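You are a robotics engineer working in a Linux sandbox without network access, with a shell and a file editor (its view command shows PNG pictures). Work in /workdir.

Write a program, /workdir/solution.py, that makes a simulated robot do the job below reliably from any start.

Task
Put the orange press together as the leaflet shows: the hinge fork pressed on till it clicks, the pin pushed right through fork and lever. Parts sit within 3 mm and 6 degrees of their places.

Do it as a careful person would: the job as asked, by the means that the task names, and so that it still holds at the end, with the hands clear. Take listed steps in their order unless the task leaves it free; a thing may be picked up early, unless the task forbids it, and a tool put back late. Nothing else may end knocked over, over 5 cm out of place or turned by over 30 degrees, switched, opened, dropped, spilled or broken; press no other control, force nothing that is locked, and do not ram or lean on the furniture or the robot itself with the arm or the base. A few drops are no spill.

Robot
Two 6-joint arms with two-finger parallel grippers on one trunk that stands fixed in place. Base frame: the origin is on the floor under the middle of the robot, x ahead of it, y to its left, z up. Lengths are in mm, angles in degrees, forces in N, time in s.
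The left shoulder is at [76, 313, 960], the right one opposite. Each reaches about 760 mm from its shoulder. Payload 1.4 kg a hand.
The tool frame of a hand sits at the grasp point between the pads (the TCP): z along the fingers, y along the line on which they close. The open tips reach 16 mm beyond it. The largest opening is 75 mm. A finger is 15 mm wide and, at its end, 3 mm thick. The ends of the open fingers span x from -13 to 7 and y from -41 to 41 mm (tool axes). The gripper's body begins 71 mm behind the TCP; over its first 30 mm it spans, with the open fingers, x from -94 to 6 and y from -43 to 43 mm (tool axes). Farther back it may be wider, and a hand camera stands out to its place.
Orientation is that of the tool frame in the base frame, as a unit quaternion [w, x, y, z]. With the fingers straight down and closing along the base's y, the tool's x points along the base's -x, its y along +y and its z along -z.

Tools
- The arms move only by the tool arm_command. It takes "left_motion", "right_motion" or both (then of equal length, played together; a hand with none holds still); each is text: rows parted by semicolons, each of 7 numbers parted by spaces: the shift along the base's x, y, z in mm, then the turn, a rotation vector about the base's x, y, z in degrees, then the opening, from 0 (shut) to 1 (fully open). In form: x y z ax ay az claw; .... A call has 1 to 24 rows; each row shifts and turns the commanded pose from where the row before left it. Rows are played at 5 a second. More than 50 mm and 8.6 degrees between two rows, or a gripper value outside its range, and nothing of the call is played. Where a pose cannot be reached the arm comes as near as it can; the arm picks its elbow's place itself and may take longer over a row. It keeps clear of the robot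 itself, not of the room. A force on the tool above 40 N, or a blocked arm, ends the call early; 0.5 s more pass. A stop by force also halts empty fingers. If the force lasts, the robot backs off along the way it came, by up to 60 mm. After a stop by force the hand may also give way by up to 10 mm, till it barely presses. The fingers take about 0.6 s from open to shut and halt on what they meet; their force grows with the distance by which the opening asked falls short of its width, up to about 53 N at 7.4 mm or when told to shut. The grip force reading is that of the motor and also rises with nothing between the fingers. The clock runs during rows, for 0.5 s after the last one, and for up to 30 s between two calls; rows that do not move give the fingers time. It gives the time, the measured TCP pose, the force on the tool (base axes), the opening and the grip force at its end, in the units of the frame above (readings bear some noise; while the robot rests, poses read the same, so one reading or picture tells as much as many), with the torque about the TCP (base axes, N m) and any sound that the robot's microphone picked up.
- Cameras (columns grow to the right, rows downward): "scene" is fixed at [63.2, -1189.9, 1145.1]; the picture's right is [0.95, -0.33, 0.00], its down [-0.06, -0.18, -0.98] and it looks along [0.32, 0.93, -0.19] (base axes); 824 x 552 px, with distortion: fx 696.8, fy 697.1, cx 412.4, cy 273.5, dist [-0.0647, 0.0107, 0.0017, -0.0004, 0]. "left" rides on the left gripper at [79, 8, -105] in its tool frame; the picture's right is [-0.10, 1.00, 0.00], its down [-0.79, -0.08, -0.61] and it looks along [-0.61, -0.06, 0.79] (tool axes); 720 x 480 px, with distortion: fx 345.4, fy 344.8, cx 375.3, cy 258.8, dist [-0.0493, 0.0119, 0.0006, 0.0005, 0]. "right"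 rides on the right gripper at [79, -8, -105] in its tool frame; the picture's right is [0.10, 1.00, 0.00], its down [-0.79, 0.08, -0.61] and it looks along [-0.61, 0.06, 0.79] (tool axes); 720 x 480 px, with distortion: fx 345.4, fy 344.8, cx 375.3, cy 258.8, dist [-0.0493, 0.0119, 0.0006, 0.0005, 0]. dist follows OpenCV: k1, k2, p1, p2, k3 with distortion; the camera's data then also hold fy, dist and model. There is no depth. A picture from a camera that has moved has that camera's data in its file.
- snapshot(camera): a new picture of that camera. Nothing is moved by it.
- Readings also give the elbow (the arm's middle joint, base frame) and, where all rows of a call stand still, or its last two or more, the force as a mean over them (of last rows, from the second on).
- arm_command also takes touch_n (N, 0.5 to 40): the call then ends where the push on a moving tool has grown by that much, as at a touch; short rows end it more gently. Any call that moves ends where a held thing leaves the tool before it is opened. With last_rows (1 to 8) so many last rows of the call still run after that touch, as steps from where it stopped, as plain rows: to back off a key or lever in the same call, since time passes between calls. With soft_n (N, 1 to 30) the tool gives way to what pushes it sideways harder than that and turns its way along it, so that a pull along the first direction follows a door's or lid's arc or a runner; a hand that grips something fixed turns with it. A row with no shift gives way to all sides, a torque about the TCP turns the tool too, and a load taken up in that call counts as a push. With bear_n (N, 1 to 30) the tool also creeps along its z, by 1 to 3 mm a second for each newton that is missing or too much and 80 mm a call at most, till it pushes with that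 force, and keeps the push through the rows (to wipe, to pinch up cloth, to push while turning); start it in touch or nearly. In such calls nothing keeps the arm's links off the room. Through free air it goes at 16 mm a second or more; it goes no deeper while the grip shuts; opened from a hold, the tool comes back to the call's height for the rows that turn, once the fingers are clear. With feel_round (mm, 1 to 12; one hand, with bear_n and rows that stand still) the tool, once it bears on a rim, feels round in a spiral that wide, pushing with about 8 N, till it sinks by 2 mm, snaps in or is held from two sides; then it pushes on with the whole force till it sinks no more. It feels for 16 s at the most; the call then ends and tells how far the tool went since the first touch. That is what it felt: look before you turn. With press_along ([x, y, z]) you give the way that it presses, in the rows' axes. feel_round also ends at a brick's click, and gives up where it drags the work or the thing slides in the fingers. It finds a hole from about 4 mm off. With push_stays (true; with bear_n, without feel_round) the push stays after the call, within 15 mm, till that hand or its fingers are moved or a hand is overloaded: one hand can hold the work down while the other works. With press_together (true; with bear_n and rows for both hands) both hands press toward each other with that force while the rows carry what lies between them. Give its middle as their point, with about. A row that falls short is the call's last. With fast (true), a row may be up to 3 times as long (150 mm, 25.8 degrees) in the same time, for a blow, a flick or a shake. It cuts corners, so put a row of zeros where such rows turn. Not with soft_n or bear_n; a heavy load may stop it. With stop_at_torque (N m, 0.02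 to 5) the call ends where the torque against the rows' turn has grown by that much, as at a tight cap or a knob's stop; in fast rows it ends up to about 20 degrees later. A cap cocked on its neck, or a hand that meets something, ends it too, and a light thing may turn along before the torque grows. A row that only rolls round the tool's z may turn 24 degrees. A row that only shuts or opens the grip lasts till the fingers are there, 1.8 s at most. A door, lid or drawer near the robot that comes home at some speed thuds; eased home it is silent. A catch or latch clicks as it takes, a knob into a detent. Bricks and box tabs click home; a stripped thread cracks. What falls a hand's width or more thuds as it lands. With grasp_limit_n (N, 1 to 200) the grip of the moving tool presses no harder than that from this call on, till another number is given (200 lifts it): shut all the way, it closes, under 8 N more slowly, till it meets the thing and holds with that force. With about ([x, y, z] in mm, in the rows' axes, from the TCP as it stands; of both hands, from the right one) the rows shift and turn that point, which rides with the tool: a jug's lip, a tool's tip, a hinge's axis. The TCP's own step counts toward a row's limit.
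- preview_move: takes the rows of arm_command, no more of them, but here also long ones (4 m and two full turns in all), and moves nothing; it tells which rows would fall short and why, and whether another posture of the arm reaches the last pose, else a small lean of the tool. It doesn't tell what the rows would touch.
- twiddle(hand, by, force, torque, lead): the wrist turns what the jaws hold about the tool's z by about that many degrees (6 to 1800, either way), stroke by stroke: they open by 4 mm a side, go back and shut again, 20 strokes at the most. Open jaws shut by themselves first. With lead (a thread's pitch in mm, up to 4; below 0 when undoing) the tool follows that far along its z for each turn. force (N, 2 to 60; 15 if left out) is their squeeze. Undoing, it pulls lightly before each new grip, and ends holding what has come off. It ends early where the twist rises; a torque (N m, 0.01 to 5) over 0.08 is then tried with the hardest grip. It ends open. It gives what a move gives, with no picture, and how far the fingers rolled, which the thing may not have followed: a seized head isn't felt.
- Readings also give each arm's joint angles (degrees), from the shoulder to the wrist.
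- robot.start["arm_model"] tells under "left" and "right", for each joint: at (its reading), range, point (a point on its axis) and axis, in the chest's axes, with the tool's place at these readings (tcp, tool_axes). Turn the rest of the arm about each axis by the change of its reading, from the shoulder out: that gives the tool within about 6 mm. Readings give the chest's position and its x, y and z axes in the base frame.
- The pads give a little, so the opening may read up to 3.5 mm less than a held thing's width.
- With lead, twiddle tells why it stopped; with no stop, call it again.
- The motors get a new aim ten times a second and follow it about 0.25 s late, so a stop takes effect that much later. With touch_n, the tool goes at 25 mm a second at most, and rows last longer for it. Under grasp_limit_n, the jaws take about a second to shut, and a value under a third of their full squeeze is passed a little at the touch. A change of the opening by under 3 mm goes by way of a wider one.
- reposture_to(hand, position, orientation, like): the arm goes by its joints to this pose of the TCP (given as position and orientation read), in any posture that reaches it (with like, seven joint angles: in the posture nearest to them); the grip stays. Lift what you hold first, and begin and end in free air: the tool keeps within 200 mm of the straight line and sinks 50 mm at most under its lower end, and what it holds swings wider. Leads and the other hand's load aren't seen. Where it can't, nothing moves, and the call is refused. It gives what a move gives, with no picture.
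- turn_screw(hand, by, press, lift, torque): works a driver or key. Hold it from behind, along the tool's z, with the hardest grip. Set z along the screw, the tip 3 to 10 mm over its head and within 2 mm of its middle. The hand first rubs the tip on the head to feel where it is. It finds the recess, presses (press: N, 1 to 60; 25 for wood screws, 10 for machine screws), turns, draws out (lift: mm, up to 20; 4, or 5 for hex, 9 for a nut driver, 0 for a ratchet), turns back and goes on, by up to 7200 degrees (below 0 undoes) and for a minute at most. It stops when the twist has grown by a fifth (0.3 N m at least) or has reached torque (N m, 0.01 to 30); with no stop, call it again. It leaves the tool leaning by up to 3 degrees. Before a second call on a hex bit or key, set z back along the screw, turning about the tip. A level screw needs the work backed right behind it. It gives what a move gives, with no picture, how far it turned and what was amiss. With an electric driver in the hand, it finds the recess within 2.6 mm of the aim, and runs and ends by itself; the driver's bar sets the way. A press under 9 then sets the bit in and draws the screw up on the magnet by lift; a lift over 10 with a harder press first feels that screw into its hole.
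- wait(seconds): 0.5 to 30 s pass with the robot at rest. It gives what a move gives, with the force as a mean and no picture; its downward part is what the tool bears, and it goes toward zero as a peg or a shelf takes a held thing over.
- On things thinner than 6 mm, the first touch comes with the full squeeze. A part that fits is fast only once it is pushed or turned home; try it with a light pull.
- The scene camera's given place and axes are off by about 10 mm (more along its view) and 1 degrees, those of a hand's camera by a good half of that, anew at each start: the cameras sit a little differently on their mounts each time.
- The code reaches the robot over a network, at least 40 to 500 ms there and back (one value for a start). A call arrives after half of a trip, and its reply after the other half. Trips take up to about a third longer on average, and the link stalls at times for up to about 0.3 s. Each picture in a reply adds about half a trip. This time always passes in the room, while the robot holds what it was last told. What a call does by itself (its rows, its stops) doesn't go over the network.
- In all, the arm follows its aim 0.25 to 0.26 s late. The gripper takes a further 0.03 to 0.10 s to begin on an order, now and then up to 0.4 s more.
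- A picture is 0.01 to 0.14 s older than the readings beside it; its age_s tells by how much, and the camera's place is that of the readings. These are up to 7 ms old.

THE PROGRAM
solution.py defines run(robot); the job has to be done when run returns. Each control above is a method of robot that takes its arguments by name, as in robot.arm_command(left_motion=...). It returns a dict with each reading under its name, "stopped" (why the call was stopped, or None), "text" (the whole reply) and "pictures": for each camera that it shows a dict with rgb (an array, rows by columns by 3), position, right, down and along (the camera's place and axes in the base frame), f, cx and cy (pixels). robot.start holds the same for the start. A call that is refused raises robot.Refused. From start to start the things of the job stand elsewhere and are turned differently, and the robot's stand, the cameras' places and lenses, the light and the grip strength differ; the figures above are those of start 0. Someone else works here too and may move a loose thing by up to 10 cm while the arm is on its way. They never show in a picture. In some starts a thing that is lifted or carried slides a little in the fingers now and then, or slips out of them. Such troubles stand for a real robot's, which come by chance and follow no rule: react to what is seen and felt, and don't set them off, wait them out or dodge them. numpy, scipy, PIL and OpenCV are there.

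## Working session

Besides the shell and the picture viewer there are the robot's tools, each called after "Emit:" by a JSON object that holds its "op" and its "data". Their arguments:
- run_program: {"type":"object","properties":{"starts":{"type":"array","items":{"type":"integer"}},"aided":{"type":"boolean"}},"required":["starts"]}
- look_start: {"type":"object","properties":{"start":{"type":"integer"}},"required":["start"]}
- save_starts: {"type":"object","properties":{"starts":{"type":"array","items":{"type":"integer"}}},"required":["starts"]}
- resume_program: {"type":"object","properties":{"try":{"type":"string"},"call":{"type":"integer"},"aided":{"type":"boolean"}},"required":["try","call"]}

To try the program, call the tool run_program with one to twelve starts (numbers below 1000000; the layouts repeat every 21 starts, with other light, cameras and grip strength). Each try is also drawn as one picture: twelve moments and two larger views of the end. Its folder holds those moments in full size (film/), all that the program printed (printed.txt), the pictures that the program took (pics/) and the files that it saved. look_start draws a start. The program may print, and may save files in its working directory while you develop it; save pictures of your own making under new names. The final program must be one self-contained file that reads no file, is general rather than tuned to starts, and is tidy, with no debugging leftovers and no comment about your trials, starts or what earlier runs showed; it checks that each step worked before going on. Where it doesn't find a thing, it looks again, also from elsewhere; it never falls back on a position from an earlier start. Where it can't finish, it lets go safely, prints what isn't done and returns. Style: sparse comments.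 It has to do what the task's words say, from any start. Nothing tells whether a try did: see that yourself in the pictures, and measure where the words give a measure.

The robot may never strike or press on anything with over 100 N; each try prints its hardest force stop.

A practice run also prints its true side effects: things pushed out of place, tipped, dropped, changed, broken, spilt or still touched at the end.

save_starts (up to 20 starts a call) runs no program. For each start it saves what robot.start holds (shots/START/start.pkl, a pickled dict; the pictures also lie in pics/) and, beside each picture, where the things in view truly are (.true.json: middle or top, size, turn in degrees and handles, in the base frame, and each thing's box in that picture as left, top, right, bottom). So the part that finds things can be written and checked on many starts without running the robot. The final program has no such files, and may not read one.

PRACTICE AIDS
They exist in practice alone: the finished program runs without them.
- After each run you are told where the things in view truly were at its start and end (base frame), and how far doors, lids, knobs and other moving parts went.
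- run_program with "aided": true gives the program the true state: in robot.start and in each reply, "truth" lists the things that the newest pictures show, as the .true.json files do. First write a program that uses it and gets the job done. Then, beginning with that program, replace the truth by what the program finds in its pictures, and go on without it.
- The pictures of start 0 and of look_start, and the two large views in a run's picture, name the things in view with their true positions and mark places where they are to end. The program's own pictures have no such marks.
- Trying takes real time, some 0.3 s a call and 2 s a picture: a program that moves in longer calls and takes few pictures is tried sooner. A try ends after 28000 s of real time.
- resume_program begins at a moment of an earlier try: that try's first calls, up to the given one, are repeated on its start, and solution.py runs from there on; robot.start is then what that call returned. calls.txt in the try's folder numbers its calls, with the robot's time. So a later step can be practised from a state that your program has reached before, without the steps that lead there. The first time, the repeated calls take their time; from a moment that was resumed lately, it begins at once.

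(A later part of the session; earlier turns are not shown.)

```bash
cd /workdir/dev; cat src/a_geo.py src/b_mesh.py src/c_kit.py
```

```text
"""Assembles the orange press: sleeve, ring bracket, funnel, strainer, fork, lever, pin."""
from functools import cached_property, lru_cache

import cv2
import numpy as np
from scipy.optimize import least_squares
from scipy.spatial import cKDTree
from scipy.spatial.transform import Rotation

X, Y, Z = np.eye(3)
norm = np.linalg.norm


# ---------------------------------------------------------------- geometry

def rotv(v):
    return cv2.Rodrigues(np.array(v, float))[0]


def logr(R):
    return Rotation.from_matrix(R).as_rotvec()


def rot(axis, degrees):
    return rotv(axis * np.radians(degrees))


def pose(R=np.eye(3), p=(0, 0, 0)):
    T = np.eye(4)
    T[:3, :3], T[:3, 3] = R, p
    return T


def rigid(M):
    """The rotation nearest to M."""
    U, _, Vt = np.linalg.svd(M)
    return U @ Vt


def shift(*p):
    return pose(p=p[0] if len(p) == 1 else p)


def inv(T):
    return pose(T[:3, :3].T, -T[:3, :3].T @ T[:3, 3])


def apply(T, points):
    return np.asarray(points, float) @ T[:3, :3].T + T[:3, 3]


def nudge(T, d):
    """T shifted by d[:3] and turned about its own origin by d[3:], in outer axes."""
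    return pose(rotv(d[3:]) @ T[:3, :3], T[:3, 3] + d[:3])


def gap(A, B):
    """The nudge that takes A to B."""
    return np.r_[B[:3, 3] - A[:3, 3], logr(B[:3, :3] @ A[:3, :3].T)]


def apart(A, B):
    d = gap(A, B)
    return norm(d[:3]), np.degrees(norm(d[3:]))


def unit(v):
    return v / np.maximum(norm(v, axis=-1, keepdims=True), 1e-9)


def cross(a, b):
    return a[..., [1, 2, 0]] * b[..., [2, 0, 1]] - a[..., [2, 0, 1]] * b[..., [1, 2, 0]]


def dot(a, b):
    return (a * b).sum(-1)


def turned(v, axis, angle):
    c, s = np.cos(angle)[..., None], np.sin(angle)[..., None]
    return v * c + cross(axis, v) * s + axis * dot(axis, v)[..., None] * (1 - c)


def angle_about(axis, u, v):
    return np.arctan2(dot(axis, cross(u, v)), dot(u, v) - dot(axis, u) * dot(axis, v))


def skew(v):
    return np.array([[0, -v[2], v[1]], [v[2], 0, -v[0]], [-v[1], v[0], 0]])


def aim(yaw, tilt=0, roll=0):
    """Fingers down, leaning by tilt toward the heading yaw, then rolled."""
    return rot(Z, yaw) @ rot(Y, -tilt) @ np.diag([-1., 1., -1.]) @ rot(Z, roll)


# ---------------------------------------------------------------- meshes

OTHER, ORANGE, BLACK, GOLD, GREY, STEEL = range(6)
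PAINTED = (ORANGE, BLACK, GOLD, GREY)


def loft(rings, colour, bevel=0., hollow=False):
    """A closed surface through rings of points: capped, or joined end to end if hollow."""
    rings = np.array(rings, float)
    k, n = rings.shape[:2]
    i, j = [g.ravel() for g in np.mgrid[:k - 1 + hollow, :n]]
    a, b, c, d = i * n + j, i * n + (j + 1) % n, (i + 1) % k * n + (j + 1) % n, (i + 1) % k * n + j
    faces = [np.c_[a, b, c], np.c_[a, c, d]]
    if not hollow:
        j = np.arange(1, n - 1)
        faces += [np.c_[0 * j, j + 1, j], np.c_[0 * j, j, j + 1] + (k - 1) * n]
    V, F = rings.reshape(-1, 3), np.vstack(faces)
    return V, F if np.linalg.det(V[F]).sum() > 0 else F[:, ::-1], colour, bevel


def level(outline, z):
    return np.c_[outline, np.full(len(outline), z)]


def circle(r, n=40, x=0., y=0.):
    a = np.arange(n) * 2 * np.pi / n
    return np.c_[x + r * np.cos(a), y + r * np.sin(a)]


def rect(x0, x1, y0, y1):
    return np.array([[x0, y0], [x1, y0], [x1, y1], [x0, y1]], float)


def square(side):
    return rect(-side / 2, side / 2, -side / 2, side / 2)


def rounded(corners, radii, n=6):
    out = []
    for a, b, c, r in zip(np.roll(corners, 1, 0), corners, np.roll(corners, -1, 0), radii):
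        u, v = unit(b - a), unit(c - b)
        m, k = np.array([u[1], -u[0]]), np.array([v[1], -v[0]])
        t = np.arctan2(m[1], m[0]) + np.linspace(0, np.arccos(u @ v), n)
        out.append(b - r * (m + k) / (1 + m @ k) + r * np.c_[np.cos(t), np.sin(t)])
    return np.vstack(out)


def prism(outline, z0, z1, colour, bevel=0., hole=None):
    rings = [level(outline, z0), level(outline, z1)]
    if hole is not None:
        rings += [level(hole, z1), level(hole, z0)]
    return loft(rings, colour, bevel, hole is not None)


def lathe(profile, colour, n=40, x=0., bevel=0., hollow=False):
    return loft([level(circle(r, n, x), z) for r, z in profile], colour, bevel, hollow)


def moved(piece, T):
    return (apply(T, piece[0]), piece[1][:, ::int(np.sign(np.linalg.det(T)))], *piece[2:])


class Shape:
    def __init__(self, *pieces):
        first = np.cumsum([0] + [len(p[0]) for p in pieces])
        self.V = np.vstack([p[0] for p in pieces])
        self.F = np.vstack([p[1] + o for p, o in zip(pieces, first)])
        self.colour, bevel = [np.concatenate([np.full(len(p[1]), p[k]) for p in pieces]) for k in (2, 3)]
        a, b, c = self.V[self.F].transpose(1, 0, 2)
        self.area = norm(cross(b - a, c - a), axis=1) / 2
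        self.N = unit(cross(b - a, c - a))
        self.level = dot(self.N, a)
        ends = np.stack([self.F, np.roll(self.F, -1, 1)], -1).reshape(-1, 2)
        pairs = np.argsort(ends.min(1) * len(self.V) + ends.max(1), kind='stable').reshape(-1, 2)
        bend = dot(self.N[pairs[:, 0] // 3], self.N[pairs[:, 1] // 3])
        pairs, bend = pairs[bend < .9999], bend[bend < .9999]
        self.E, self.sides = ends[pairs[:, 0]], pairs // 3
        self.along = unit(self.V[self.E[:, 1]] - self.V[self.E[:, 0]])
        self.convex = dot(cross(*self.N[self.sides].transpose(1, 0, 2)), self.along) > 0
        self.crease = bend < .75
        self.bevel = bevel[self.sides[:, 0]] * (self.crease & self.convex)
        self.middle = (self.V.min(0) + self.V.max(0)) / 2
        self.radius = norm(self.V - self.middle, axis=1).max()

    @lru_cache(maxsize=None)
    def cloud(self, step):
        """Surface points about step apart."""
        rng = np.random.default_rng(0)
        n = int(8 * self.area.sum() / step ** 2)
        tri = self.V[self.F[rng.choice(len(self.F), n, p=self.area / self.area.sum())]]
        P = np.vstack([self.V, (tri * rng.dirichlet([1, 1, 1], n)[..., None]).sum(1)])
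        P = P[np.argsort(-norm(P - self.middle, axis=1))]
        return P[np.unique(np.floor(P / step), axis=0, return_index=True)[1]]


# ---------------------------------------------------------------- the kit and the hand
# Every part's frame has the axes of the finished press: x from ring to column, z up.

ALONG_Y = pose(np.array([[1., 0, 0], [0, 0, -1], [0, 1, 0]]))
RING_X = -79.2
EYE_Z = 42.9
HOLE_Z = 40.4


def base_shape():
    plate = rounded(np.array([[-155., -65], [30, -50], [30, 50], [-155, 65]]), (29.5, 20, 20, 29.5))
    column = [level(square(side), z) for side, z in ((18, 15), (18, 143.2), (15.5, 145))]
    return Shape(prism(plate, 3.2, 15, ORANGE, 2.2), loft(column, STEEL, .3))


@lru_cache(maxsize=None)
def leaflet_shape():
    return Shape(moved(prism(rect(-210, 210, 0, 2), 0, 306, GREY), pose(rot(X, -30))))


def sleeve_shape():
    return Shape(prism(rounded(square(27), [3] * 4, 4), 0, 74, BLACK, .3, rounded(square(19.3), [.2] * 4, 4)))


def ring_shape():
    return Shape(prism(square(29.9), 0, 33.8, ORANGE, .7, square(18.4)),
                 prism(circle(47.5, 48, RING_X), 0, 9.6, ORANGE, .1, circle(39.5, 48, RING_X)),
                 prism(rect(RING_X + 41.5, -14, -10.9, 10.9), 0, 9.6, ORANGE))


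def funnel_shape():
    profile = [(9, 0), (9, 4), (38, 22), (38, 34.6), (46.8, 34.6), (46.8, 62), (44, 62), (44, 37.8), (36, 37.8),
               (36, 23), (6.5, 5), (6.5, 0)]
    return Shape(lathe(profile, STEEL, 48, hollow=True))


def strainer_shape():
    cone = [(19.9, 19), (18.8, 28), (15, 37), (7, 45.5), (.5, 50)]
    return Shape(prism(circle(43, 48), 0, 19, STEEL, .3), lathe(cone, STEEL, 20))


def fork_shape():
    a = np.radians(np.arange(0, 181, 15))
    cheek = np.r_[np.c_[14.8 * np.cos(a), HOLE_Z + 14.8 * np.sin(a)], [[-14.8, 24], [0, 24], [14.8, 24]]]
    hole = np.roll(circle(4, 16, 0, HOLE_Z), 2, 0)
    return Shape(prism(square(29.4), 0, 24.6, ORANGE, 1), prism(rect(16.6, 20.8, -14.8, 14.8), 12.6, 43.7, ORANGE, 1),
                 *[moved(prism(cheek, y, y + 6.25, ORANGE, .3, hole), ALONG_Y) for y in (8.75, -15)])


BAR = shift(0, 0, EYE_Z) @ pose(rot(Y, 3.2))


def lever_shape():
    dome = [(35.4, 0), (34.5, 13), (29, 26), (24.3, 36.2), (13.3, 44.6), (13.3, 47)]
    return Shape(moved(prism(circle(16.2, 24, 0, EYE_Z), -8, 8, ORANGE, .3, circle(4.1, 24, 0, EYE_Z)), ALONG_Y),
                 moved(prism(rect(-129.5, -8, -8, 8), -1.8, 13.6, ORANGE, .3), BAR),
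                 moved(prism(circle(11.6, 24, -4.4), -195.5, -128.5, BLACK, 2.4), BAR @ pose(rot(Y, 90))),
                 lathe(dome, ORANGE, 32, -79))


def pin_shape():
    lay = pose(rot(X, -90))
    return Shape(moved(prism(circle(10.4, 6), -22, 0, GOLD, .3), lay),
                 moved(lathe([(4, 0), (4, 35), (3, 36)], STEEL, 20), lay))


def blade(z, outer):
    z, outer = [16, -10.7, -25] + z, [3, 7.6, 13.5] + outer
    back, inner = [-5.5, -28.5, -42.4, -75, -92], [0, .6, 2, 3.2, 6.4]
    return loft([level(rect(b, 7.1, i, o), h) for h, b, i, o in zip(z, back, inner, outer)], BLACK, .5)


@lru_cache(maxsize=None)
def hand_shape(side, width):
    """The fingers at an opening, in the tool frame. The two hands mirror each other."""
    mirror, out = np.diag([1., -1, 1, 1]), shift(0, width / 2, 0)
    pieces = [moved(blade([-49, -63.3], [23.5, 23.6]), out), moved(blade([-53.2, -61.4], [25.3, 25.2]), mirror @ out),
              moved(prism(rect(-35, 6.2, -35.1, 24.3), -69.3, -62.3, BLACK, .5), out),
              prism(rect(-94, 3, -43, 43), -100, -72, OTHER), prism(rect(-40, -10, -43, 43), -72, -66, OTHER),
              lathe([(30, -190), (30, -100)], OTHER, 10, -44)]
    return Shape(*[moved(p, mirror) if side == 'right' else p for p in pieces])


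class Grasp:
    """The tool frame T in a part's frame, for a pinch of the given width at a point."""

    def __init__(self, point, closing, approach, width, deep=0., spare=24, cost=0., firm=True):
        R = np.c_[cross(closing, approach), closing, approach]
        self.T = pose(R, np.array(point) - R @ [1, 0, deep])
        self.width, self.open, self.cost, self.firm = width, min(width + spare, 75), cost, firm


def pinches(point, closings, width, leans=range(-60, 61, 10), **more):
    """Grasps along each closing line, with the fingers coming from above at various leans."""
    return [Grasp(point, c, turned(-Z, c, np.radians(lean)), width, **more)
            for c in np.array(closings, float) for lean in leans]


def around(step):
    return [rot(Z, a) @ Y for a in range(0, 360, step)]


class Part:
    """A part comes to its seat along way, over the length travel. It looks the same after 1/turns of a turn.
    blob is the colour, size and place of the patch by which it is spotted."""

    def __init__(self, shape, seat, travel, blob, grasps, turns=1, way=-Z, mouth=(0, 0, 0), rests=(np.eye(4),)):
        self.shape, self.seat, self.travel, self.way = shape, shift(seat), travel, way
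        self.colour, self.size, self.anchor = blob[0], blob[1], np.array(blob[2], float)
        self.grasps, self.turns, self.mouth = grasps, turns, np.array(mouth, float)
        self.rests = [shift(0, 0, -apply(T, shape.V)[:, 2].min()) @ T for T in rests]


BASE = Part(base_shape(), (0, 0, 0), 0, (ORANGE, 130, (-62, 0, 15)), [])
BASE.rests = [np.eye(4)]


def make_kit():
    sides = (Y, -Y)
    rim = [g for c in around(20) for s in (1, -1) for g in pinches(c * 45.4 + 54 * Z, [s * c], 3, deep=8, spare=22)]
    bar = [g for x in (-60, -85, -110) for g in pinches(apply(BAR, [x, 0, 6]), sides, 16, deep=9, cost=abs(x + 85) / 50)]
    handle = [Grasp(apply(BAR, [-142, 0, 4.4]), rot(X, roll) @ g.T[:3, 1], rot(X, roll) @ g.T[:3, 2], 23, 2, cost=2)
              for g in pinches(Z, sides, 23, range(-30, 31, 15)) for roll in range(-60, 61, 10)]
    collar = pinches((0, 0, 20), sides, 30, deep=4) + pinches((0, 0, 26), (X, -X), 30, deep=7, spare=20, cost=.5)
    band = [g for c in around(30) if c[0] < .8 for s in (1, -1)
            for g in pinches(c * 43.5 + [RING_X, 0, 6], [s * c], 8, range(-40, 41, 20), deep=13, cost=2, firm=False)]
    cheeks = pinches((0, 0, 32), sides, 30, deep=3) + pinches((3, 0, 30), (X, -X), 35.5, deep=3, cost=.5)
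    return {
        'sleeve': Part(sleeve_shape(), (0, 0, 15), 130, (BLACK, 30, (0, 0, 40)), pinches((0, 0, 65), around(90), 27, deep=7), 4),
        'ring': Part(ring_shape(), (0, 0, 89), 56, (ORANGE, 32, (0, 0, 20)), collar + band),
        'funnel': Part(funnel_shape(), (RING_X, 0, 64), 35, (GREY, 85, (0, 0, 50)), rim, 18, mouth=(0, 0, 22)),
        'strainer': Part(strainer_shape(), (RING_X, 0, 101.5), 25, (GREY, 85, (0, 0, 20)),
                         pinches((0, 0, 29), around(20), 38, deep=11, spare=18), 18),
        'fork': Part(fork_shape(), (0, 0, 123), 22, (ORANGE, 34, (0, 0, 25)), cheeks),
        'lever': Part(lever_shape(), (0, 0, 123 + HOLE_Z - EYE_Z), 32, (ORANGE, 65, (-79, 0, 25)), bar + handle, mouth=(0, 0, EYE_Z - 12)),
        'pin': Part(pin_shape(), (0, -15, 123 + HOLE_Z), 36, (GOLD, 22, (0, -11, 0)),
                    pinches((0, -13, 1.5), (X, -X), 20, deep=11), way=Y, mouth=(0, 36, 0)),
    }
```

```bash
cd /workdir/dev; cat src/d_vision.py
```

```text
# ---------------------------------------------------------------- pictures

def ramp(x, low, high):
    return np.clip((x - low) / (high - low), 0, 1)


def sample(image, uv, border=cv2.BORDER_REPLICATE):
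    return cv2.remap(image, uv.astype(np.float32), None, cv2.INTER_LINEAR, borderMode=border).astype(np.float32)


def packed(shares):
    return (np.clip(shares, 0, 1) * 255).astype(np.uint8)


def share(image, uv, border=cv2.BORDER_REPLICATE):
    return sample(image, uv, border) / 255


class Body:
    def __init__(self, shape, T, rest=np.eye(4), rims_only=False):
        self.shape, self.T, self.rest, self.rims_only = shape, T, rest, rims_only


class View:
    """A picture with the pose T of its camera and the fingers that stand in it."""

    def __init__(self, picture, T, white=np.ones(3), hand=None):
        self.picture, self.rgb, self.T, self.white, self.hand = picture, picture['rgb'], T, white, hand
        self.f = np.array([picture['f'], picture.get('fy', picture['f'])])
        self.c = np.array([picture['cx'], picture['cy']])
        self.dist = np.array(picture.get('dist', np.zeros(5)), float)
        self.size = np.array(self.rgb.shape[1::-1])

    def pixel(self, P):
        """Pixels of points given in the camera's frame."""
        xy = np.clip(P[..., :2] / np.maximum(P[..., 2:], 1e-3), -2, 2)
        k1, k2, p1, p2 = self.dist[:4]
        x, y, r = xy[..., 0], xy[..., 1], dot(xy, xy)
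        skewed = np.stack([2 * p1 * x * y + p2 * (r + 2 * x * x), p1 * (r + 2 * y * y) + 2 * p2 * x * y], -1)
        return (xy * (1 + k1 * r + k2 * r * r)[..., None] + skewed) * self.f + self.c

    def project(self, P):
        return self.pixel(apply(inv(self.T), P))

    def rays(self, uv):
        K = np.array([[self.f[0], 0, self.c[0]], [0, self.f[1], self.c[1]], [0, 0, 1]])
        xy = cv2.undistortPoints(np.array(uv, float).reshape(-1, 1, 2), K, self.dist)[:, 0]
        return np.c_[xy, np.ones(len(xy))]

    def onto(self, uv, z):
        d = self.rays(uv) @ self.T[:3, :3].T
        return self.T[:3, 3] + d * (z - self.T[2, 3]) / np.minimum(d[:, 2:], -1e-3)

    def inside(self, uv, margin=3):
        return ((uv >= margin) & (uv < self.size - 1 - margin)).all(-1)

    def occluders(self, bodies):
        return list(bodies) + ([Body(self.hand.shape, self.T @ self.hand.T)] if self.hand else [])

    def cover(self, bodies, margin=2):
        """The pixels that these bodies or the hand take up."""
        mask = np.zeros(self.rgb.shape[:2], np.uint8)
        for body in self.occluders(bodies):
            M, s = inv(self.T) @ body.T, body.shape
            V = apply(M, s.V)
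            faces = s.F[(s.N @ inv(M)[:3, 3] > s.level) & (V[s.F, 2] > 5).all(1)]
            for corners in np.rint(self.pixel(V)).astype(np.int32)[faces]:
                cv2.fillConvexPoly(mask, corners, 255)
        return cv2.dilate(mask, np.ones((2 * margin + 1,) * 2, np.uint8))

    @cached_property
    def image(self):
        return cv2.GaussianBlur(np.ascontiguousarray(self.rgb, np.uint8), (0, 0), .6)

    @cached_property
    def classes(self):
        """For each pixel, how much it looks like each of the parts' colours."""
        r, g, b = np.moveaxis(self.image / self.white.astype(np.float32) + 2, -1, 0)
        bright = np.percentile(r[::8, ::8], 80)
        hue = (g - b) / np.maximum(r - b, 1)
        orange = ramp(g / r, .8, .66) * ramp(hue, .56, .44)
        gold = ramp(b / r, .56, .42) * ramp(hue, .48, .58)
        grey = ramp(b / r, .82, .95)
        black = ramp(r, .62 * bright, .42 * bright) * np.maximum(ramp(b / r, .6, .8), ramp(r, 45, 25) * ramp(g / r, .6, .75))
        return packed(np.stack([orange, black, gold, grey], -1))

    @cached_property
    def masks(self):
        return cv2.split(self.classes)

    @cached_property
    def light(self):
        return packed(ramp(self.image[..., 0] / np.percentile(self.image[::8, ::8, 0], 80), .4, .55))

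    @cached_property
    def wood(self):
        return np.minimum(self.light, 255 - np.maximum(self.masks[ORANGE - 1], self.masks[GREY - 1] * (self.image.max(2) < 245)))

    @cached_property
    def ridges(self):
        """Edge strength, from 0 to 1, across each of 8 directions."""
        image = np.sqrt(self.image + np.float32(8))
        gx, gy = cv2.Scharr(image, -1, 1, 0) / 32, cv2.Scharr(image, -1, 0, 1) / 32
        xx, xy, yy = dot(gx, gx), dot(gx, gy), dot(gy, gy)
        strength = np.sqrt(xx + yy)
        strength *= strength / (strength + .3) / (cv2.dilate(strength, np.ones((3, 3))) + 1e-3)
        angle = np.arctan2(2 * xy, xx - yy)
        layers = [packed(strength * np.maximum(np.cos(angle - k * np.pi / 4), 0) ** 2) for k in range(8)]
        return [cv2.GaussianBlur(cv2.dilate(layer, np.ones((3, 3))), (0, 0), 1.2) for layer in layers]


def cast(view, bodies, rays):
    """Depth, body index and face of the first hit along rays in the camera's frame."""
    depth, who, face = np.full(len(rays), 1e6), np.full(len(rays), -1), np.zeros(len(rays), int)
    for k, body in enumerate(bodies):
        s, M = body.shape, inv(view.T) @ body.T
        c = apply(M, s.middle)
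        near = np.flatnonzero(norm(cross(unit(rays), c), axis=1) < s.radius)
        front = np.flatnonzero(s.N @ inv(M)[:3, 3] - s.level > .01)
        if not len(near) or not len(front):
            continue
        tri = apply(M, s.V)[s.F[front]]
        if (tri[..., 2] > 1).all():
            xy, span = tri[..., :2] / tri[..., 2:], rays[near, :2]
            keep = ((xy.max(1) > span.min(0)) & (xy.min(1) < span.max(0))).all(1)
            tri, front = tri[keep], front[keep]
        if not len(front):
            continue
        planes = cross(tri[:, [1, 2, 0]], tri[:, [2, 0, 1]])
        planes = (planes / dot(planes[:, 0], tri[:, 0])[:, None, None]).transpose(1, 2, 0)
        a, b, c = rays[near].astype(np.float32) @ planes.astype(np.float32)
        closeness = (a + b + c) * (np.minimum(np.minimum(a, b), c) >= 0)
        best = closeness.argmax(1)
        d = 1 / np.maximum(closeness[np.arange(len(near)), best], 1e-6)
        hit = d < depth[near] - 1e-2
        depth[near[hit]], who[near[hit]], face[near[hit]] = d[hit], k, front[best[hit]]
    return depth, who, face


class Outline:
    """Points on the edges of a body that a view can see, with the colours on both sides."""

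    def __init__(self, view, body, others=(), step=3.5, most=400, margin=3):
        self.view, self.body = view, body
        s, M = body.shape, inv(view.T) @ body.T
        eye = inv(M)[:3, 3]
        facing = (s.N @ eye > s.level)[s.sides]
        rim = (facing[:, 0] != facing[:, 1]) & s.convex
        V = apply(M, s.V)
        e = np.flatnonzero((rim | facing.all(1) & s.crease) & (V[s.E][..., 2] > 20).all(1))
        length = norm(np.diff(view.pixel(V)[s.E[e]], axis=1)[:, 0], axis=1)
        at = np.arange(.5, length.sum(), max(step, length.sum() / most / 1.5))
        k = np.searchsorted(np.cumsum(length), at)
        e, t = e[k], ((np.cumsum(length)[k] - at) / length[k])[:, None]
        P = s.V[s.E[e, 0]] * t + s.V[s.E[e, 1]] * (1 - t)
        n1, n2 = s.N[s.sides[e]].transpose(1, 0, 2)
        out = unit(cross(s.along[e], P - eye))
        out *= np.sign(dot(out, n1 + n2))[:, None]
        round_off = np.where(rim[e, None], out, unit(n1 + n2)) - (n1 + n2) / np.maximum(1 + dot(n1, n2), .5)[:, None]
        C = apply(M, P)
        keep = view.inside(view.pixel(C), margin)
        e, t, P, C, out, round_off = [a[keep] for a in (e, t, P, C, out, round_off)]
        aside = out @ M[:3, :3].T * (2.5 * C[:, 2:] / view.f[0])
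        probes = np.vstack([C, C - aside, C + aside, C - 2.5 * aside, C + 2.5 * aside])
        bodies = [body] + [b for b in view.occluders(others) if b is not body]
        depth, who, face = [a.reshape(5, -1) for a in cast(view, bodies, probes / probes[:, 2:])]
        keep = (depth[0] > C[:, 2] - .7) & ~((who > 0) & (depth < C[:, 2] - 4))[1:].any(0)
        colour, normal = np.zeros(who.shape, int), np.zeros(who.shape + (3,))
        for k, b in enumerate(bodies):
            colour[who == k], normal[who == k] = b.shape.colour[face[who == k]], b.shape.N[face[who == k]] @ b.T[:3, :3].T
        alike = (colour[1] == colour[2]) & (dot(normal[1], normal[2]) > .93) & (np.abs(depth[1] - depth[2]) < 12)
        keep &= ~alike & (who[1] == 0) & (rim[e] | (who[2] == 0)) & (colour[1] != OTHER)
        if body.rims_only:
            keep &= who[2] != 0
        self.edge, self.t, self.rim = e[keep], t[keep], rim[e[keep]]
        self.P, self.out = (P + round_off * s.bevel[e, None])[keep], out[keep]
        self.inner, self.outer = colour[1, keep], colour[2, keep]
        self.blur = (s.bevel[e] * view.f[0] / C[:, 2] * np.where(rim[e], .1, .6))[keep]

    def place(self):
        """Camera-frame points, their pixels, and the pixel directions across their edges."""
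        M = inv(self.view.T) @ self.body.T
        C = apply(M, self.P)
        uv = self.view.pixel(C)
        along = unit(self.view.pixel(C + self.body.shape.along[self.edge] @ M[:3, :3].T * .1) - uv)
        across = along[:, ::-1] * [1, -1]
        return C, uv, across * np.sign(dot(across, self.view.pixel(C + self.out @ M[:3, :3].T * .1) - uv))[:, None]

    def rate(self, uv):
        """How well the picture bears out each row of pixel places for these points."""
        across, weight = self.place()[2], np.where(self.rim, 1., .5)
        sector = np.rint(np.arctan2(across[:, 1], across[:, 0]) * 8 / np.pi).astype(int) % 8
        looks = [(self.view.ridges[k], sector == k, 0, 1) for k in range(8)]
        for colour in set(self.inner) & set(PAINTED):
            mask, own = self.view.masks[colour - 1], self.inner == colour
            looks += [(mask, own, -3, .5), (mask, own & (self.outer != colour), 3, -.5)]
        return sum((gain * share(image, uv[:, pick] + aside * across[pick], cv2.BORDER_CONSTANT) @ weight[pick]
                    for image, pick, aside, gain in looks if pick.any()), np.zeros(len(uv)))

    def match(self, reach):
        """Looks across each edge point for the picture's edge, up to reach pixels away."""
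        _, uv, across = self.place()
        if not len(uv):
            self.target, self.across, self.weight = uv, across, np.zeros(0)
            return
        s = np.arange(-np.ceil(reach) - 3, np.ceil(reach) + 3.1, .5)
        line = uv[:, None] + across[:, None] * s[:, None]
        along = across[:, None, ::-1] * [1, -1]
        profile = sum(sample(self.view.image, line + along * k) for k in (-1.2, 0, 1.2)) / 3
        change = profile[:, 7:-5] - profile[:, 5:-7]
        slope = norm(change, axis=-1) + 1.5 * norm(change - dot(change, unit(profile[:, 6:-6]))[..., None] * unit(profile[:, 6:-6]), axis=-1)
        rows = np.arange(len(uv))
        classes = np.dstack([np.zeros(line.shape[:2]), share(self.view.classes, line)])
        own = classes[rows, :, np.minimum(self.inner, GREY)]
        painted = np.isin(self.inner, PAINTED)[:, None]
        agree = np.where(painted, .1 + own[:, 2:-10], 1) * np.where(painted & (self.inner != self.outer)[:, None], 1.3 - own[:, 10:-2], 1)
        contrast = slope / (slope + 3 + .06 * norm(profile[:, 6:-6], axis=-1))
        s = s[6:-6]
        peak = np.zeros(slope.shape, bool)
        peak[:, 1:-1] = (slope[:, 1:-1] > slope[:, :-2]) & (slope[:, 1:-1] >= slope[:, 2:])
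        k = np.clip((peak * contrast * agree * np.exp(-(s / reach) ** 2)).argmax(1), 1, len(s) - 2)
        a, b, c = slope[rows, k - 1], slope[rows, k], slope[rows, k + 1]
        offset = s[k] + .25 * np.clip((a - c) / np.minimum(a - 2 * b + c, -1e-6), -1, 1)
        self.target, self.across = uv + across * offset[:, None], across
        self.weight = peak[rows, k] * ramp(contrast[rows, k], .1, .55) * np.minimum(agree[rows, k], 1)

    def misses(self):
        return dot(self.view.pixel(apply(inv(self.view.T) @ self.body.T, self.P)) - self.target, self.across)

    def support(self):
        """The share of the edge points that lie on edges in the picture."""
        return np.mean(self.weight * np.exp(-(self.misses() / (1.5 + self.blur)) ** 2)) if len(self.P) else 0.

    def slopes(self):
        """How the misses change with a nudge of the body and with one of the camera."""
        W = apply(self.body.T, self.P)
        C = apply(inv(self.view.T), W)
        g = np.c_[self.across * self.view.f / C[:, 2:], -dot(self.across * self.view.f, C[:, :2]) / C[:, 2] ** 2]
        g = g @ self.view.T[:3, :3].T
        return np.c_[g, cross(W - self.body.T[:3, 3], g)], -np.c_[g, cross(W - self.view.T[:3, 3], g)]


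class Tie:
    """A prior: the frame `at` of b lies at T in the frame `on` of a (or in the room), to within mm and degrees."""

    def __init__(self, b, mm, degrees, a=None, T=None, at=np.eye(4), on=np.eye(4)):
        self.a, self.b, self.at, self.on = a or Body(None, np.eye(4)), b, at, on
        self.T = inv(self.a.T @ on) @ b.T @ at if T is None else T
        self.W = np.diag(1 / np.r_[np.ones(3) * mm, np.ones(3) * np.radians(degrees)])

    def terms(self):
        A, B = self.a.T @ self.on, self.b.T @ self.at
        slopes = []
        for sign, owner in ((1, self.b), (-1, self.a)):
            lever = np.eye(6)
            lever[:3, 3:] = -skew(B[:3, 3] - owner.T[:3, 3])
            slopes.append((owner, sign * self.W @ np.kron(np.eye(2), A[:3, :3].T) @ lever))
        return self.W @ gap(self.T, inv(A) @ B), slopes


def fit(pairs, ties, others=(), reaches=(8, 5, 3, 2, 2)):
    """Moves the tied views and bodies until, in each pair, the body's edges lie on those in the picture."""
    free = list({id(t.b): t.b for t in ties}.values())
    at = {id(v): slice(6 * k, 6 * k + 6) for k, v in enumerate(free)}
    for n, reach in enumerate(reaches):
        if n % 2 == 0 and (n == 0 or n < len(reaches) - 1):
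            outlines = [Outline(v, b, others) for v, b in pairs]
        for o in outlines:
            o.match(reach)
        for _ in range(3):
            terms = [t.terms() for t in ties]
            for o in outlines:
                miss, scale = o.misses(), np.hypot(np.where(o.rim, 1., 1.5), o.blur)
                w = (np.sqrt(o.weight / (1 + (miss / ((.45 * reach - .4) * scale)) ** 2) ** 2) / scale / max(1, reach / 2))[:, None]
                terms.append((w[:, 0] * miss, list(zip((o.body, o.view), (w * J for J in o.slopes())))))
            H, g = 1e-9 * np.eye(6 * len(free)), np.zeros(6 * len(free))
            for miss, slopes in terms:
                slopes = [(at[id(v)], J) for v, J in slopes if id(v) in at]
                for i, A in slopes:
                    g[i] += A.T @ miss
                    for j, B in slopes:
                        H[i, j] += A.T @ B
            step = -np.linalg.solve(H, g)
            for v in free:
                v.T = nudge(v.T, step[at[id(v)]])
    return outlines, np.linalg.inv(H)


def slide(outlines, reach, pull=.15):
    """The pixel shift that best lays the outlines of one view on its picture, and its score."""
    d = np.arange(-reach, reach + 1, 2.)
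    shifts = np.stack(np.meshgrid(d, d), -1).reshape(-1, 2)
    score = sum(o.rate(o.place()[1] + shifts[:, None]) for o in outlines) * (1 - pull * norm(shifts, axis=1) / reach)
    return shifts[score.argmax()], score.max() / max(sum(len(o.P) for o in outlines), 30)


def register(view, bodies, reach, others=(), spins=(0,), mm=15, degrees=4):
    """Moves the camera so that bodies of known place fall on their pictures. Returns outlines and covariance."""
    start, best = view.T, []
    for spin in spins:
        view.T = start @ pose(rot(Z, spin))
        outlines = [Outline(view, b, [*bodies, *others], step=5, most=120, margin=-reach / 2) for b in bodies]
        pixels, score = slide(outlines, reach)
        middle = view.project(apply(bodies[0].T, bodies[0].shape.middle))
        seen, meant = unit(view.rays([middle + pixels, middle]))
        best.append((score, view.T @ pose(rotv(cross(seen, meant)))))
    view.T = max(best, key=lambda b: b[0])[1]
    reaches = (12, 8, 6, 4, 3, 2, 2) if reach > 15 else (6, 4, 3, 2, 2)
    return fit([(view, b) for b in bodies], [Tie(view, mm, degrees, T=start)], [*bodies, *others], reaches)


def support(outlines, least=40):
    counts = [len(o.P) for o in outlines]
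    return np.dot(counts, [o.support() for o in outlines]) / max(sum(counts), least)
```

```bash
cd /workdir/dev; cat src/e_arm.py
```

```text
# ---------------------------------------------------------------- arms

class Arm:
    """One arm. 'Read' poses and joints are the motors'; all others are corrected by what the camera has seen."""

    # Joint offsets, sag of four joints per metre of lever, shoulder shift, tool nudge.
    PRIOR = np.r_[np.zeros(6), np.radians([0, 0, 8, 0]), np.zeros(9)]
    SPREAD = np.r_[np.radians([1.2, 1.2, 1.2, 2.5, 2.5, 2.5, 1.5, 1.5, 5, 4]), [1.] * 3, [.8] * 3, np.radians([.3] * 3)]

    def __init__(self, robot, side):
        self.robot, self.side, self.sign = robot, side, 1 if side == 'left' else -1
        start = robot.start
        model = start['arm_model'][side]
        live = [k for k, axis in enumerate(model['axis']) if any(axis)]
        chest = pose(rigid(np.transpose(start['chest axes'])), start['chest position'])
        self.home, self.range = np.radians(model['at'])[live], np.radians(model['range'])[live]
        self.point, self.axis = apply(chest, model['point'])[live], unit(np.array(model['axis'])[live] @ chest[:3, :3].T)
        self.flange = chest @ pose(rigid(np.transpose(model['tool_axes'])), model['tcp'])
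        self.wrist = self.point[4] + self.axis[4] * (self.axis[4] @ (self.point[5] - self.point[4]))
        self.errors, self.bias, self.sightings = self.PRIOR.copy(), np.eye(4), []
        self.load, self.hold, self.parked = None, None, False
        self.note(start)
        self.command, self.opening = self.read.copy(), 75.
        picture = start['pictures'][side]
        self.mount = self.drawn_mount = inv(self.read) @ camera_pose(picture)
        fingers = picture['rgb'][-50:].reshape(-1, 3).astype(float)
        white = np.median(fingers[fingers.sum(1) < np.percentile(fingers.sum(1), 70)], 0)
        self.white = (white + 1) / (white[0] + 1)

    def chain(self, q):
        """Tool poses, joint points and joint axes for rows of joint angles."""
        q = np.atleast_2d(q)
        R, t, points, axes = np.tile(np.eye(3), (len(q), 1, 1)), np.zeros((len(q), 3)), [], []
        for p, a, angle in zip(self.point, self.axis, (q - self.home).T):
            points.append(R @ p + t)
            axes.append(R @ a)
            K, angle = skew(a), angle[:, None, None]
            R = R @ (np.eye(3) + np.sin(angle) * K + (1 - np.cos(angle)) * (K @ K))
            t = points[-1] - R @ p
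        T = np.tile(np.eye(4), (len(q), 1, 1))
        T[:, :3, :3], T[:, :3, 3] = R, t
        return T @ self.flange, np.stack(points, 1), np.stack(axes, 1)

    def solve(self, T):
        """Joint angles, elbow up, for tool poses; NaN where they are too far."""
        T = np.reshape(T, (-1, 4, 4))
        P, A, n = self.point, self.axis, self.axis[1]
        x0, z0 = self.flange[:3, 0], self.flange[:3, 2]
        wrist = T[:, :3, :3] @ apply(inv(self.flange), self.wrist) + T[:, :3, 3]
        swing = angle_about(A[0], self.wrist - P[0], wrist - P[0])
        wrist, x, z = [turned(v, A[0], -swing) for v in (wrist - P[0], T[:, :3, 0], T[:, :3, 2])]
        pitch = angle_about(n, z0, z)
        span = wrist + P[0] - turned(self.wrist - P[3], n, pitch) - P[1]
        upper, fore = P[2] - P[1], P[3] - P[2]
        bend = (dot(span, span) - upper @ upper - fore @ fore) / (2 * norm(upper) * norm(fore))
        elbow = np.arccos(np.where(np.abs(bend) < 1, bend, np.nan)) - angle_about(n, upper, fore)
        shoulder = angle_about(n, upper + turned(fore, n, elbow), span)
        x, z = turned(x, n, -pitch), turned(z, n, -pitch)
        yaw = angle_about(A[4], z0, z)
        roll = angle_about(A[5], x0, turned(x, A[4], -yaw))
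        q = self.home + np.c_[swing, shoulder, elbow, pitch - shoulder - elbow, yaw, roll]
        middle = self.range.mean(1)
        return (q - middle + np.pi) % (2 * np.pi) - np.pi + middle

    def slack(self, q):
        """Degrees left to the nearest joint limit or to a stretched elbow."""
        room = np.degrees(np.minimum(q - self.range[:, 0], self.range[:, 1] - q))
        return np.nan_to_num((room - [0, 0, 24, 0, 12, 0]).min(-1), nan=-90)

    def offsets(self, q, errors):
        T, points, axes = self.chain(q)
        hand = T[:, :3, :3] @ [-44, 0, -120] + T[:, :3, 3]
        lever = dot(axes, cross(hand[:, None] - points, -Z)) / 1000
        return errors[:6] + lever * np.r_[0, errors[6:10], 0]

    def tools(self, q, errors=None):
        """Where the tool is at these read joint angles."""
        e = self.errors if errors is None else errors
        return shift(e[10:13]) @ self.chain(q + self.offsets(q, e))[0] @ nudge(np.eye(4), e[13:]) @ self.bias

    def joints(self, T):
        """The read joint angles that bring the tool to these poses."""
        e = self.errors
        q = self.solve(shift(-e[10:13]) @ T @ inv(nudge(np.eye(4), e[13:]) @ self.bias))
        return q - self.offsets(q - e[:6], e)

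    @property
    def q(self):
        return self.solve(self.read)[0]

    @property
    def tool(self):
        return self.tools(self.q)[0]

    def note(self, reply):
        quaternion = np.roll(reply[self.side + '_orientation'], -1)
        self.read = pose(Rotation.from_quat(quaternion).as_matrix(), reply[self.side + '_position'])
        self.width, self.force = reply[self.side + '_gripper_width'], np.array(reply[self.side + '_wrist_force'])
        self.reply = reply
        if self.load is not None:
            self.load.T = self.tool @ self.hold

    def play(self, Q, rest=1, **options):
        """Commands these read joint angles, a row each. Returns why the arm stopped early, if it did."""
        rows, last = [], self.command
        for T in list(self.chain(Q)[0]) if len(Q) else []:
            d = gap(last, T)
            n = int(max(norm(d[:3]) / 48, np.degrees(norm(d[3:])) / 8.4)) + 1
            rows += [np.r_[d[:3], np.degrees(d[3:])] / n] * n
            last = T
        rows += [np.zeros(6)] * rest
        for k in range(0, len(rows), 24):
            text = ';'.join(' '.join('%.3f' % v for v in (*row, self.opening / 75)) for row in rows[k:k + 24])
            self.note(self.robot.arm_command(**{self.side + '_motion': text}, **options))
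            if self.reply['stopped']:
                self.command = self.read.copy()
                return self.reply['stopped']
        self.command = last

    def steer(self, T, step=12., rest=1, **options):
        """Commands a straight line to the tool pose T."""
        start = self.tools(self.solve(self.command))[0]
        n = int(max(apart(start, T)[0] / step, apart(start, T)[1] / 4)) + 1
        Q = self.joints(np.array([nudge(start, gap(start, T) * (k + 1) / n) for k in range(n)]))
        return 'out of reach' if self.slack(Q).min() < -3 else self.play(Q, rest, **options)

    def settle(self, T, within=1., tries=3, loose=None):
        """Brings the tool to T by the readings; a miss along loose counts less. Returns the miss."""
        def miss():
            d = gap(self.tool, T)
            return norm(d[:3] - (0 if loose is None else .7 * loose * (d[:3] @ loose))) + .3 * np.degrees(norm(d[3:]))

        if apart(self.tool, T)[0] > 4:
            self.steer(T)
        for _ in range(tries):
            error = self.joints(T)[0] - self.q
            if miss() < within or not np.abs(error).max() < .1:
                break
            self.play([self.solve(self.command)[0] + .8 * error])
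        return miss()

    def grip(self, opening, rows=2, **options):
        self.opening = float(np.clip(opening, 0, 75))
        return self.play([], rows, **options)

    def look(self):
        picture = self.robot.snapshot(camera=self.side)['pictures'][self.side]
        self.read = camera_pose(picture) @ inv(self.drawn_mount)
        view = View(picture, self.tool @ self.mount, self.white, Body(self.fingers, inv(self.mount)))
        view.arm, view.q, self.view = self, self.q, view
        if self.load is not None:
            self.load.T = self.tool @ self.hold
        return view

    def imagine(self, T):
        """The view that the camera would have from the pose T."""
        return View(self.view.picture, T, hand=Body(self.fingers, inv(self.mount)))

    @property
    def fingers(self):
        return hand_shape(self.side, round(self.width))

    def trust(self, view):
        """Takes the camera pose that a fit gave the view as the truth near this posture."""
        self.bias = self.bias @ inv(self.tools(view.q)[0]) @ view.T @ inv(self.mount)

    def find_mount(self, views):
        """Places the camera on the hand by the outlines of the fingers."""
        hands = [Body(v.hand.shape, np.eye(4), rims_only=True) for v in views]
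        for v in views:
            v.T, v.hand = self.drawn_mount, None
        d = np.arange(-16.5, 17, 1.5)
        shifts = np.stack(np.meshgrid(d, d, d), -1).reshape(-1, 3)
        outlines = [Outline(v, hand, step=8) for v, hand in zip(views, hands)]
        score = sum(o.rate(o.view.project(o.P - shifts[:, None])) for o in outlines)
        for v in views:
            v.T = shift(shifts[score.argmax()]) @ v.T
        ties = [Tie(views[0], 6, .5, T=self.drawn_mount)] + [Tie(v, .02, .01, views[0]) for v in views[1:]]
        fit(list(zip(views, hands)), ties)
        self.mount = views[0].T
        for v, hand in zip(views, hands):
            v.T, v.hand = self.tools(v.q)[0] @ self.mount, Body(hand.shape, inv(self.mount))

    def spheres(self, q, width, load=np.zeros((0, 3))):
        """Centres and radii that fill the hand, its load and the forearm, for rows of joint angles."""
        T, (_, _, elbow, pitch, yaw, _) = self.tools(q), self.chain(q + self.errors[:6])[1].transpose(1, 0, 2)
        local, radii = hand_spheres(self.side, round(width))
        limb = [elbow + (pitch - elbow) * t for t in np.linspace(0, 1, 7)] + [(pitch + yaw) / 2, yaw]
        hand = np.r_[load, local] @ T[:, :3, :3].transpose(0, 2, 1) + T[:, None, :3, 3]
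        return np.concatenate([hand, np.stack(limb, 1)], 1), np.r_[np.zeros(len(load)), radii, [40] * 6, 46, 44, 52]

    def skin(self, q):
        """Points on the surface of the whole arm."""
        centres, radii = self.spheres(q[None], self.width)
        _, shoulder, elbow = self.chain(q)[1][0, :3]
        centres, radii = np.r_[centres[0], np.linspace(shoulder, elbow, 7)], np.r_[radii, [45] * 7]
        ball = unit(np.random.default_rng(0).normal(size=(60, 3)))
        return np.r_[centres, (centres[radii > 0, None] + ball * radii[radii > 0, None, None]).reshape(-1, 3)]


@lru_cache(maxsize=None)
def hand_spheres(side, width):
    skin = hand_shape(side, width).cloud(7)
    skin = skin[skin[:, 2] > -70]
    skin = skin[(skin[:, 2] > -15) | (np.arange(len(skin)) % 3 == 0)]
    y = 8 if side == 'left' else -8
    balls = [(x, y, -87, 21) for x in (-78, -44, -10) for y in (-28, 0, 28)]
    balls += [(-44, 0, z, 40) for z in (-112, -135, -160)] + [(x, y, -112, 12) for x in (10, 30, 50)] + [(85, y, -112, 26)]
    balls = np.array(balls, float)
    return np.r_[skin, balls[:, :3]], np.r_[np.zeros(len(skin)), balls[:, 3]]


def camera_pose(picture):
    return pose(rigid(np.c_[picture['right'], picture['down'], picture['along']]), picture['position'])


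def sighting(view, outlines, base):
    """What a fitted view says about its camera: joint angles, pose in the base's frame, and a weight matrix."""
    J = np.vstack([o.slopes()[1] * np.sqrt(o.weight)[:, None] for o in outlines])
    spread = np.linalg.inv(J.T @ J / 2 + 1e-4 * np.eye(6)) + np.diag(np.r_[[.7] * 3, np.radians([.2] * 3)] ** 2)
    return view.q, inv(base.T) @ view.T, np.linalg.cholesky(np.linalg.inv(spread)).T


def calibrate(arms, base):
    """Finds the arms' errors and the place of the base from their sightings of it."""
    arms = [arm for arm in arms if arm.sightings]
    data = [[np.array(column) for column in zip(*arm.sightings)] for arm in arms]

    def unpack(x):
        return nudge(base.T, np.r_[x[:2], 0, 0, 0, x[2] / 100]), Arm.PRIOR + Arm.SPREAD * x[3:].reshape(len(arms), -1)

    def residuals(x):
        T, errors = unpack(x)
        out = [x[3:]]
        for arm, e, (q, seen, W) in zip(arms, errors, data):
            A, B = T @ seen, arm.tools(q, e) @ arm.mount
            miss = dot(W, np.c_[B[:, :3, 3] - A[:, :3, 3], logr(B[:, :3, :3] @ A[:, :3, :3].transpose(0, 2, 1))][:, None])
            out.append((miss / (1 + dot(miss, miss)[:, None] / 40) ** .25).ravel())
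        return np.concatenate(out)

    for arm in arms:
        arm.bias = np.eye(4)
    x = np.concatenate([np.zeros(3)] + [(arm.errors - Arm.PRIOR) / Arm.SPREAD for arm in arms])
    base.T, errors = unpack(least_squares(residuals, x, max_nfev=10, ftol=1e-3).x)
    for arm, e in zip(arms, errors):
        arm.errors = e
```

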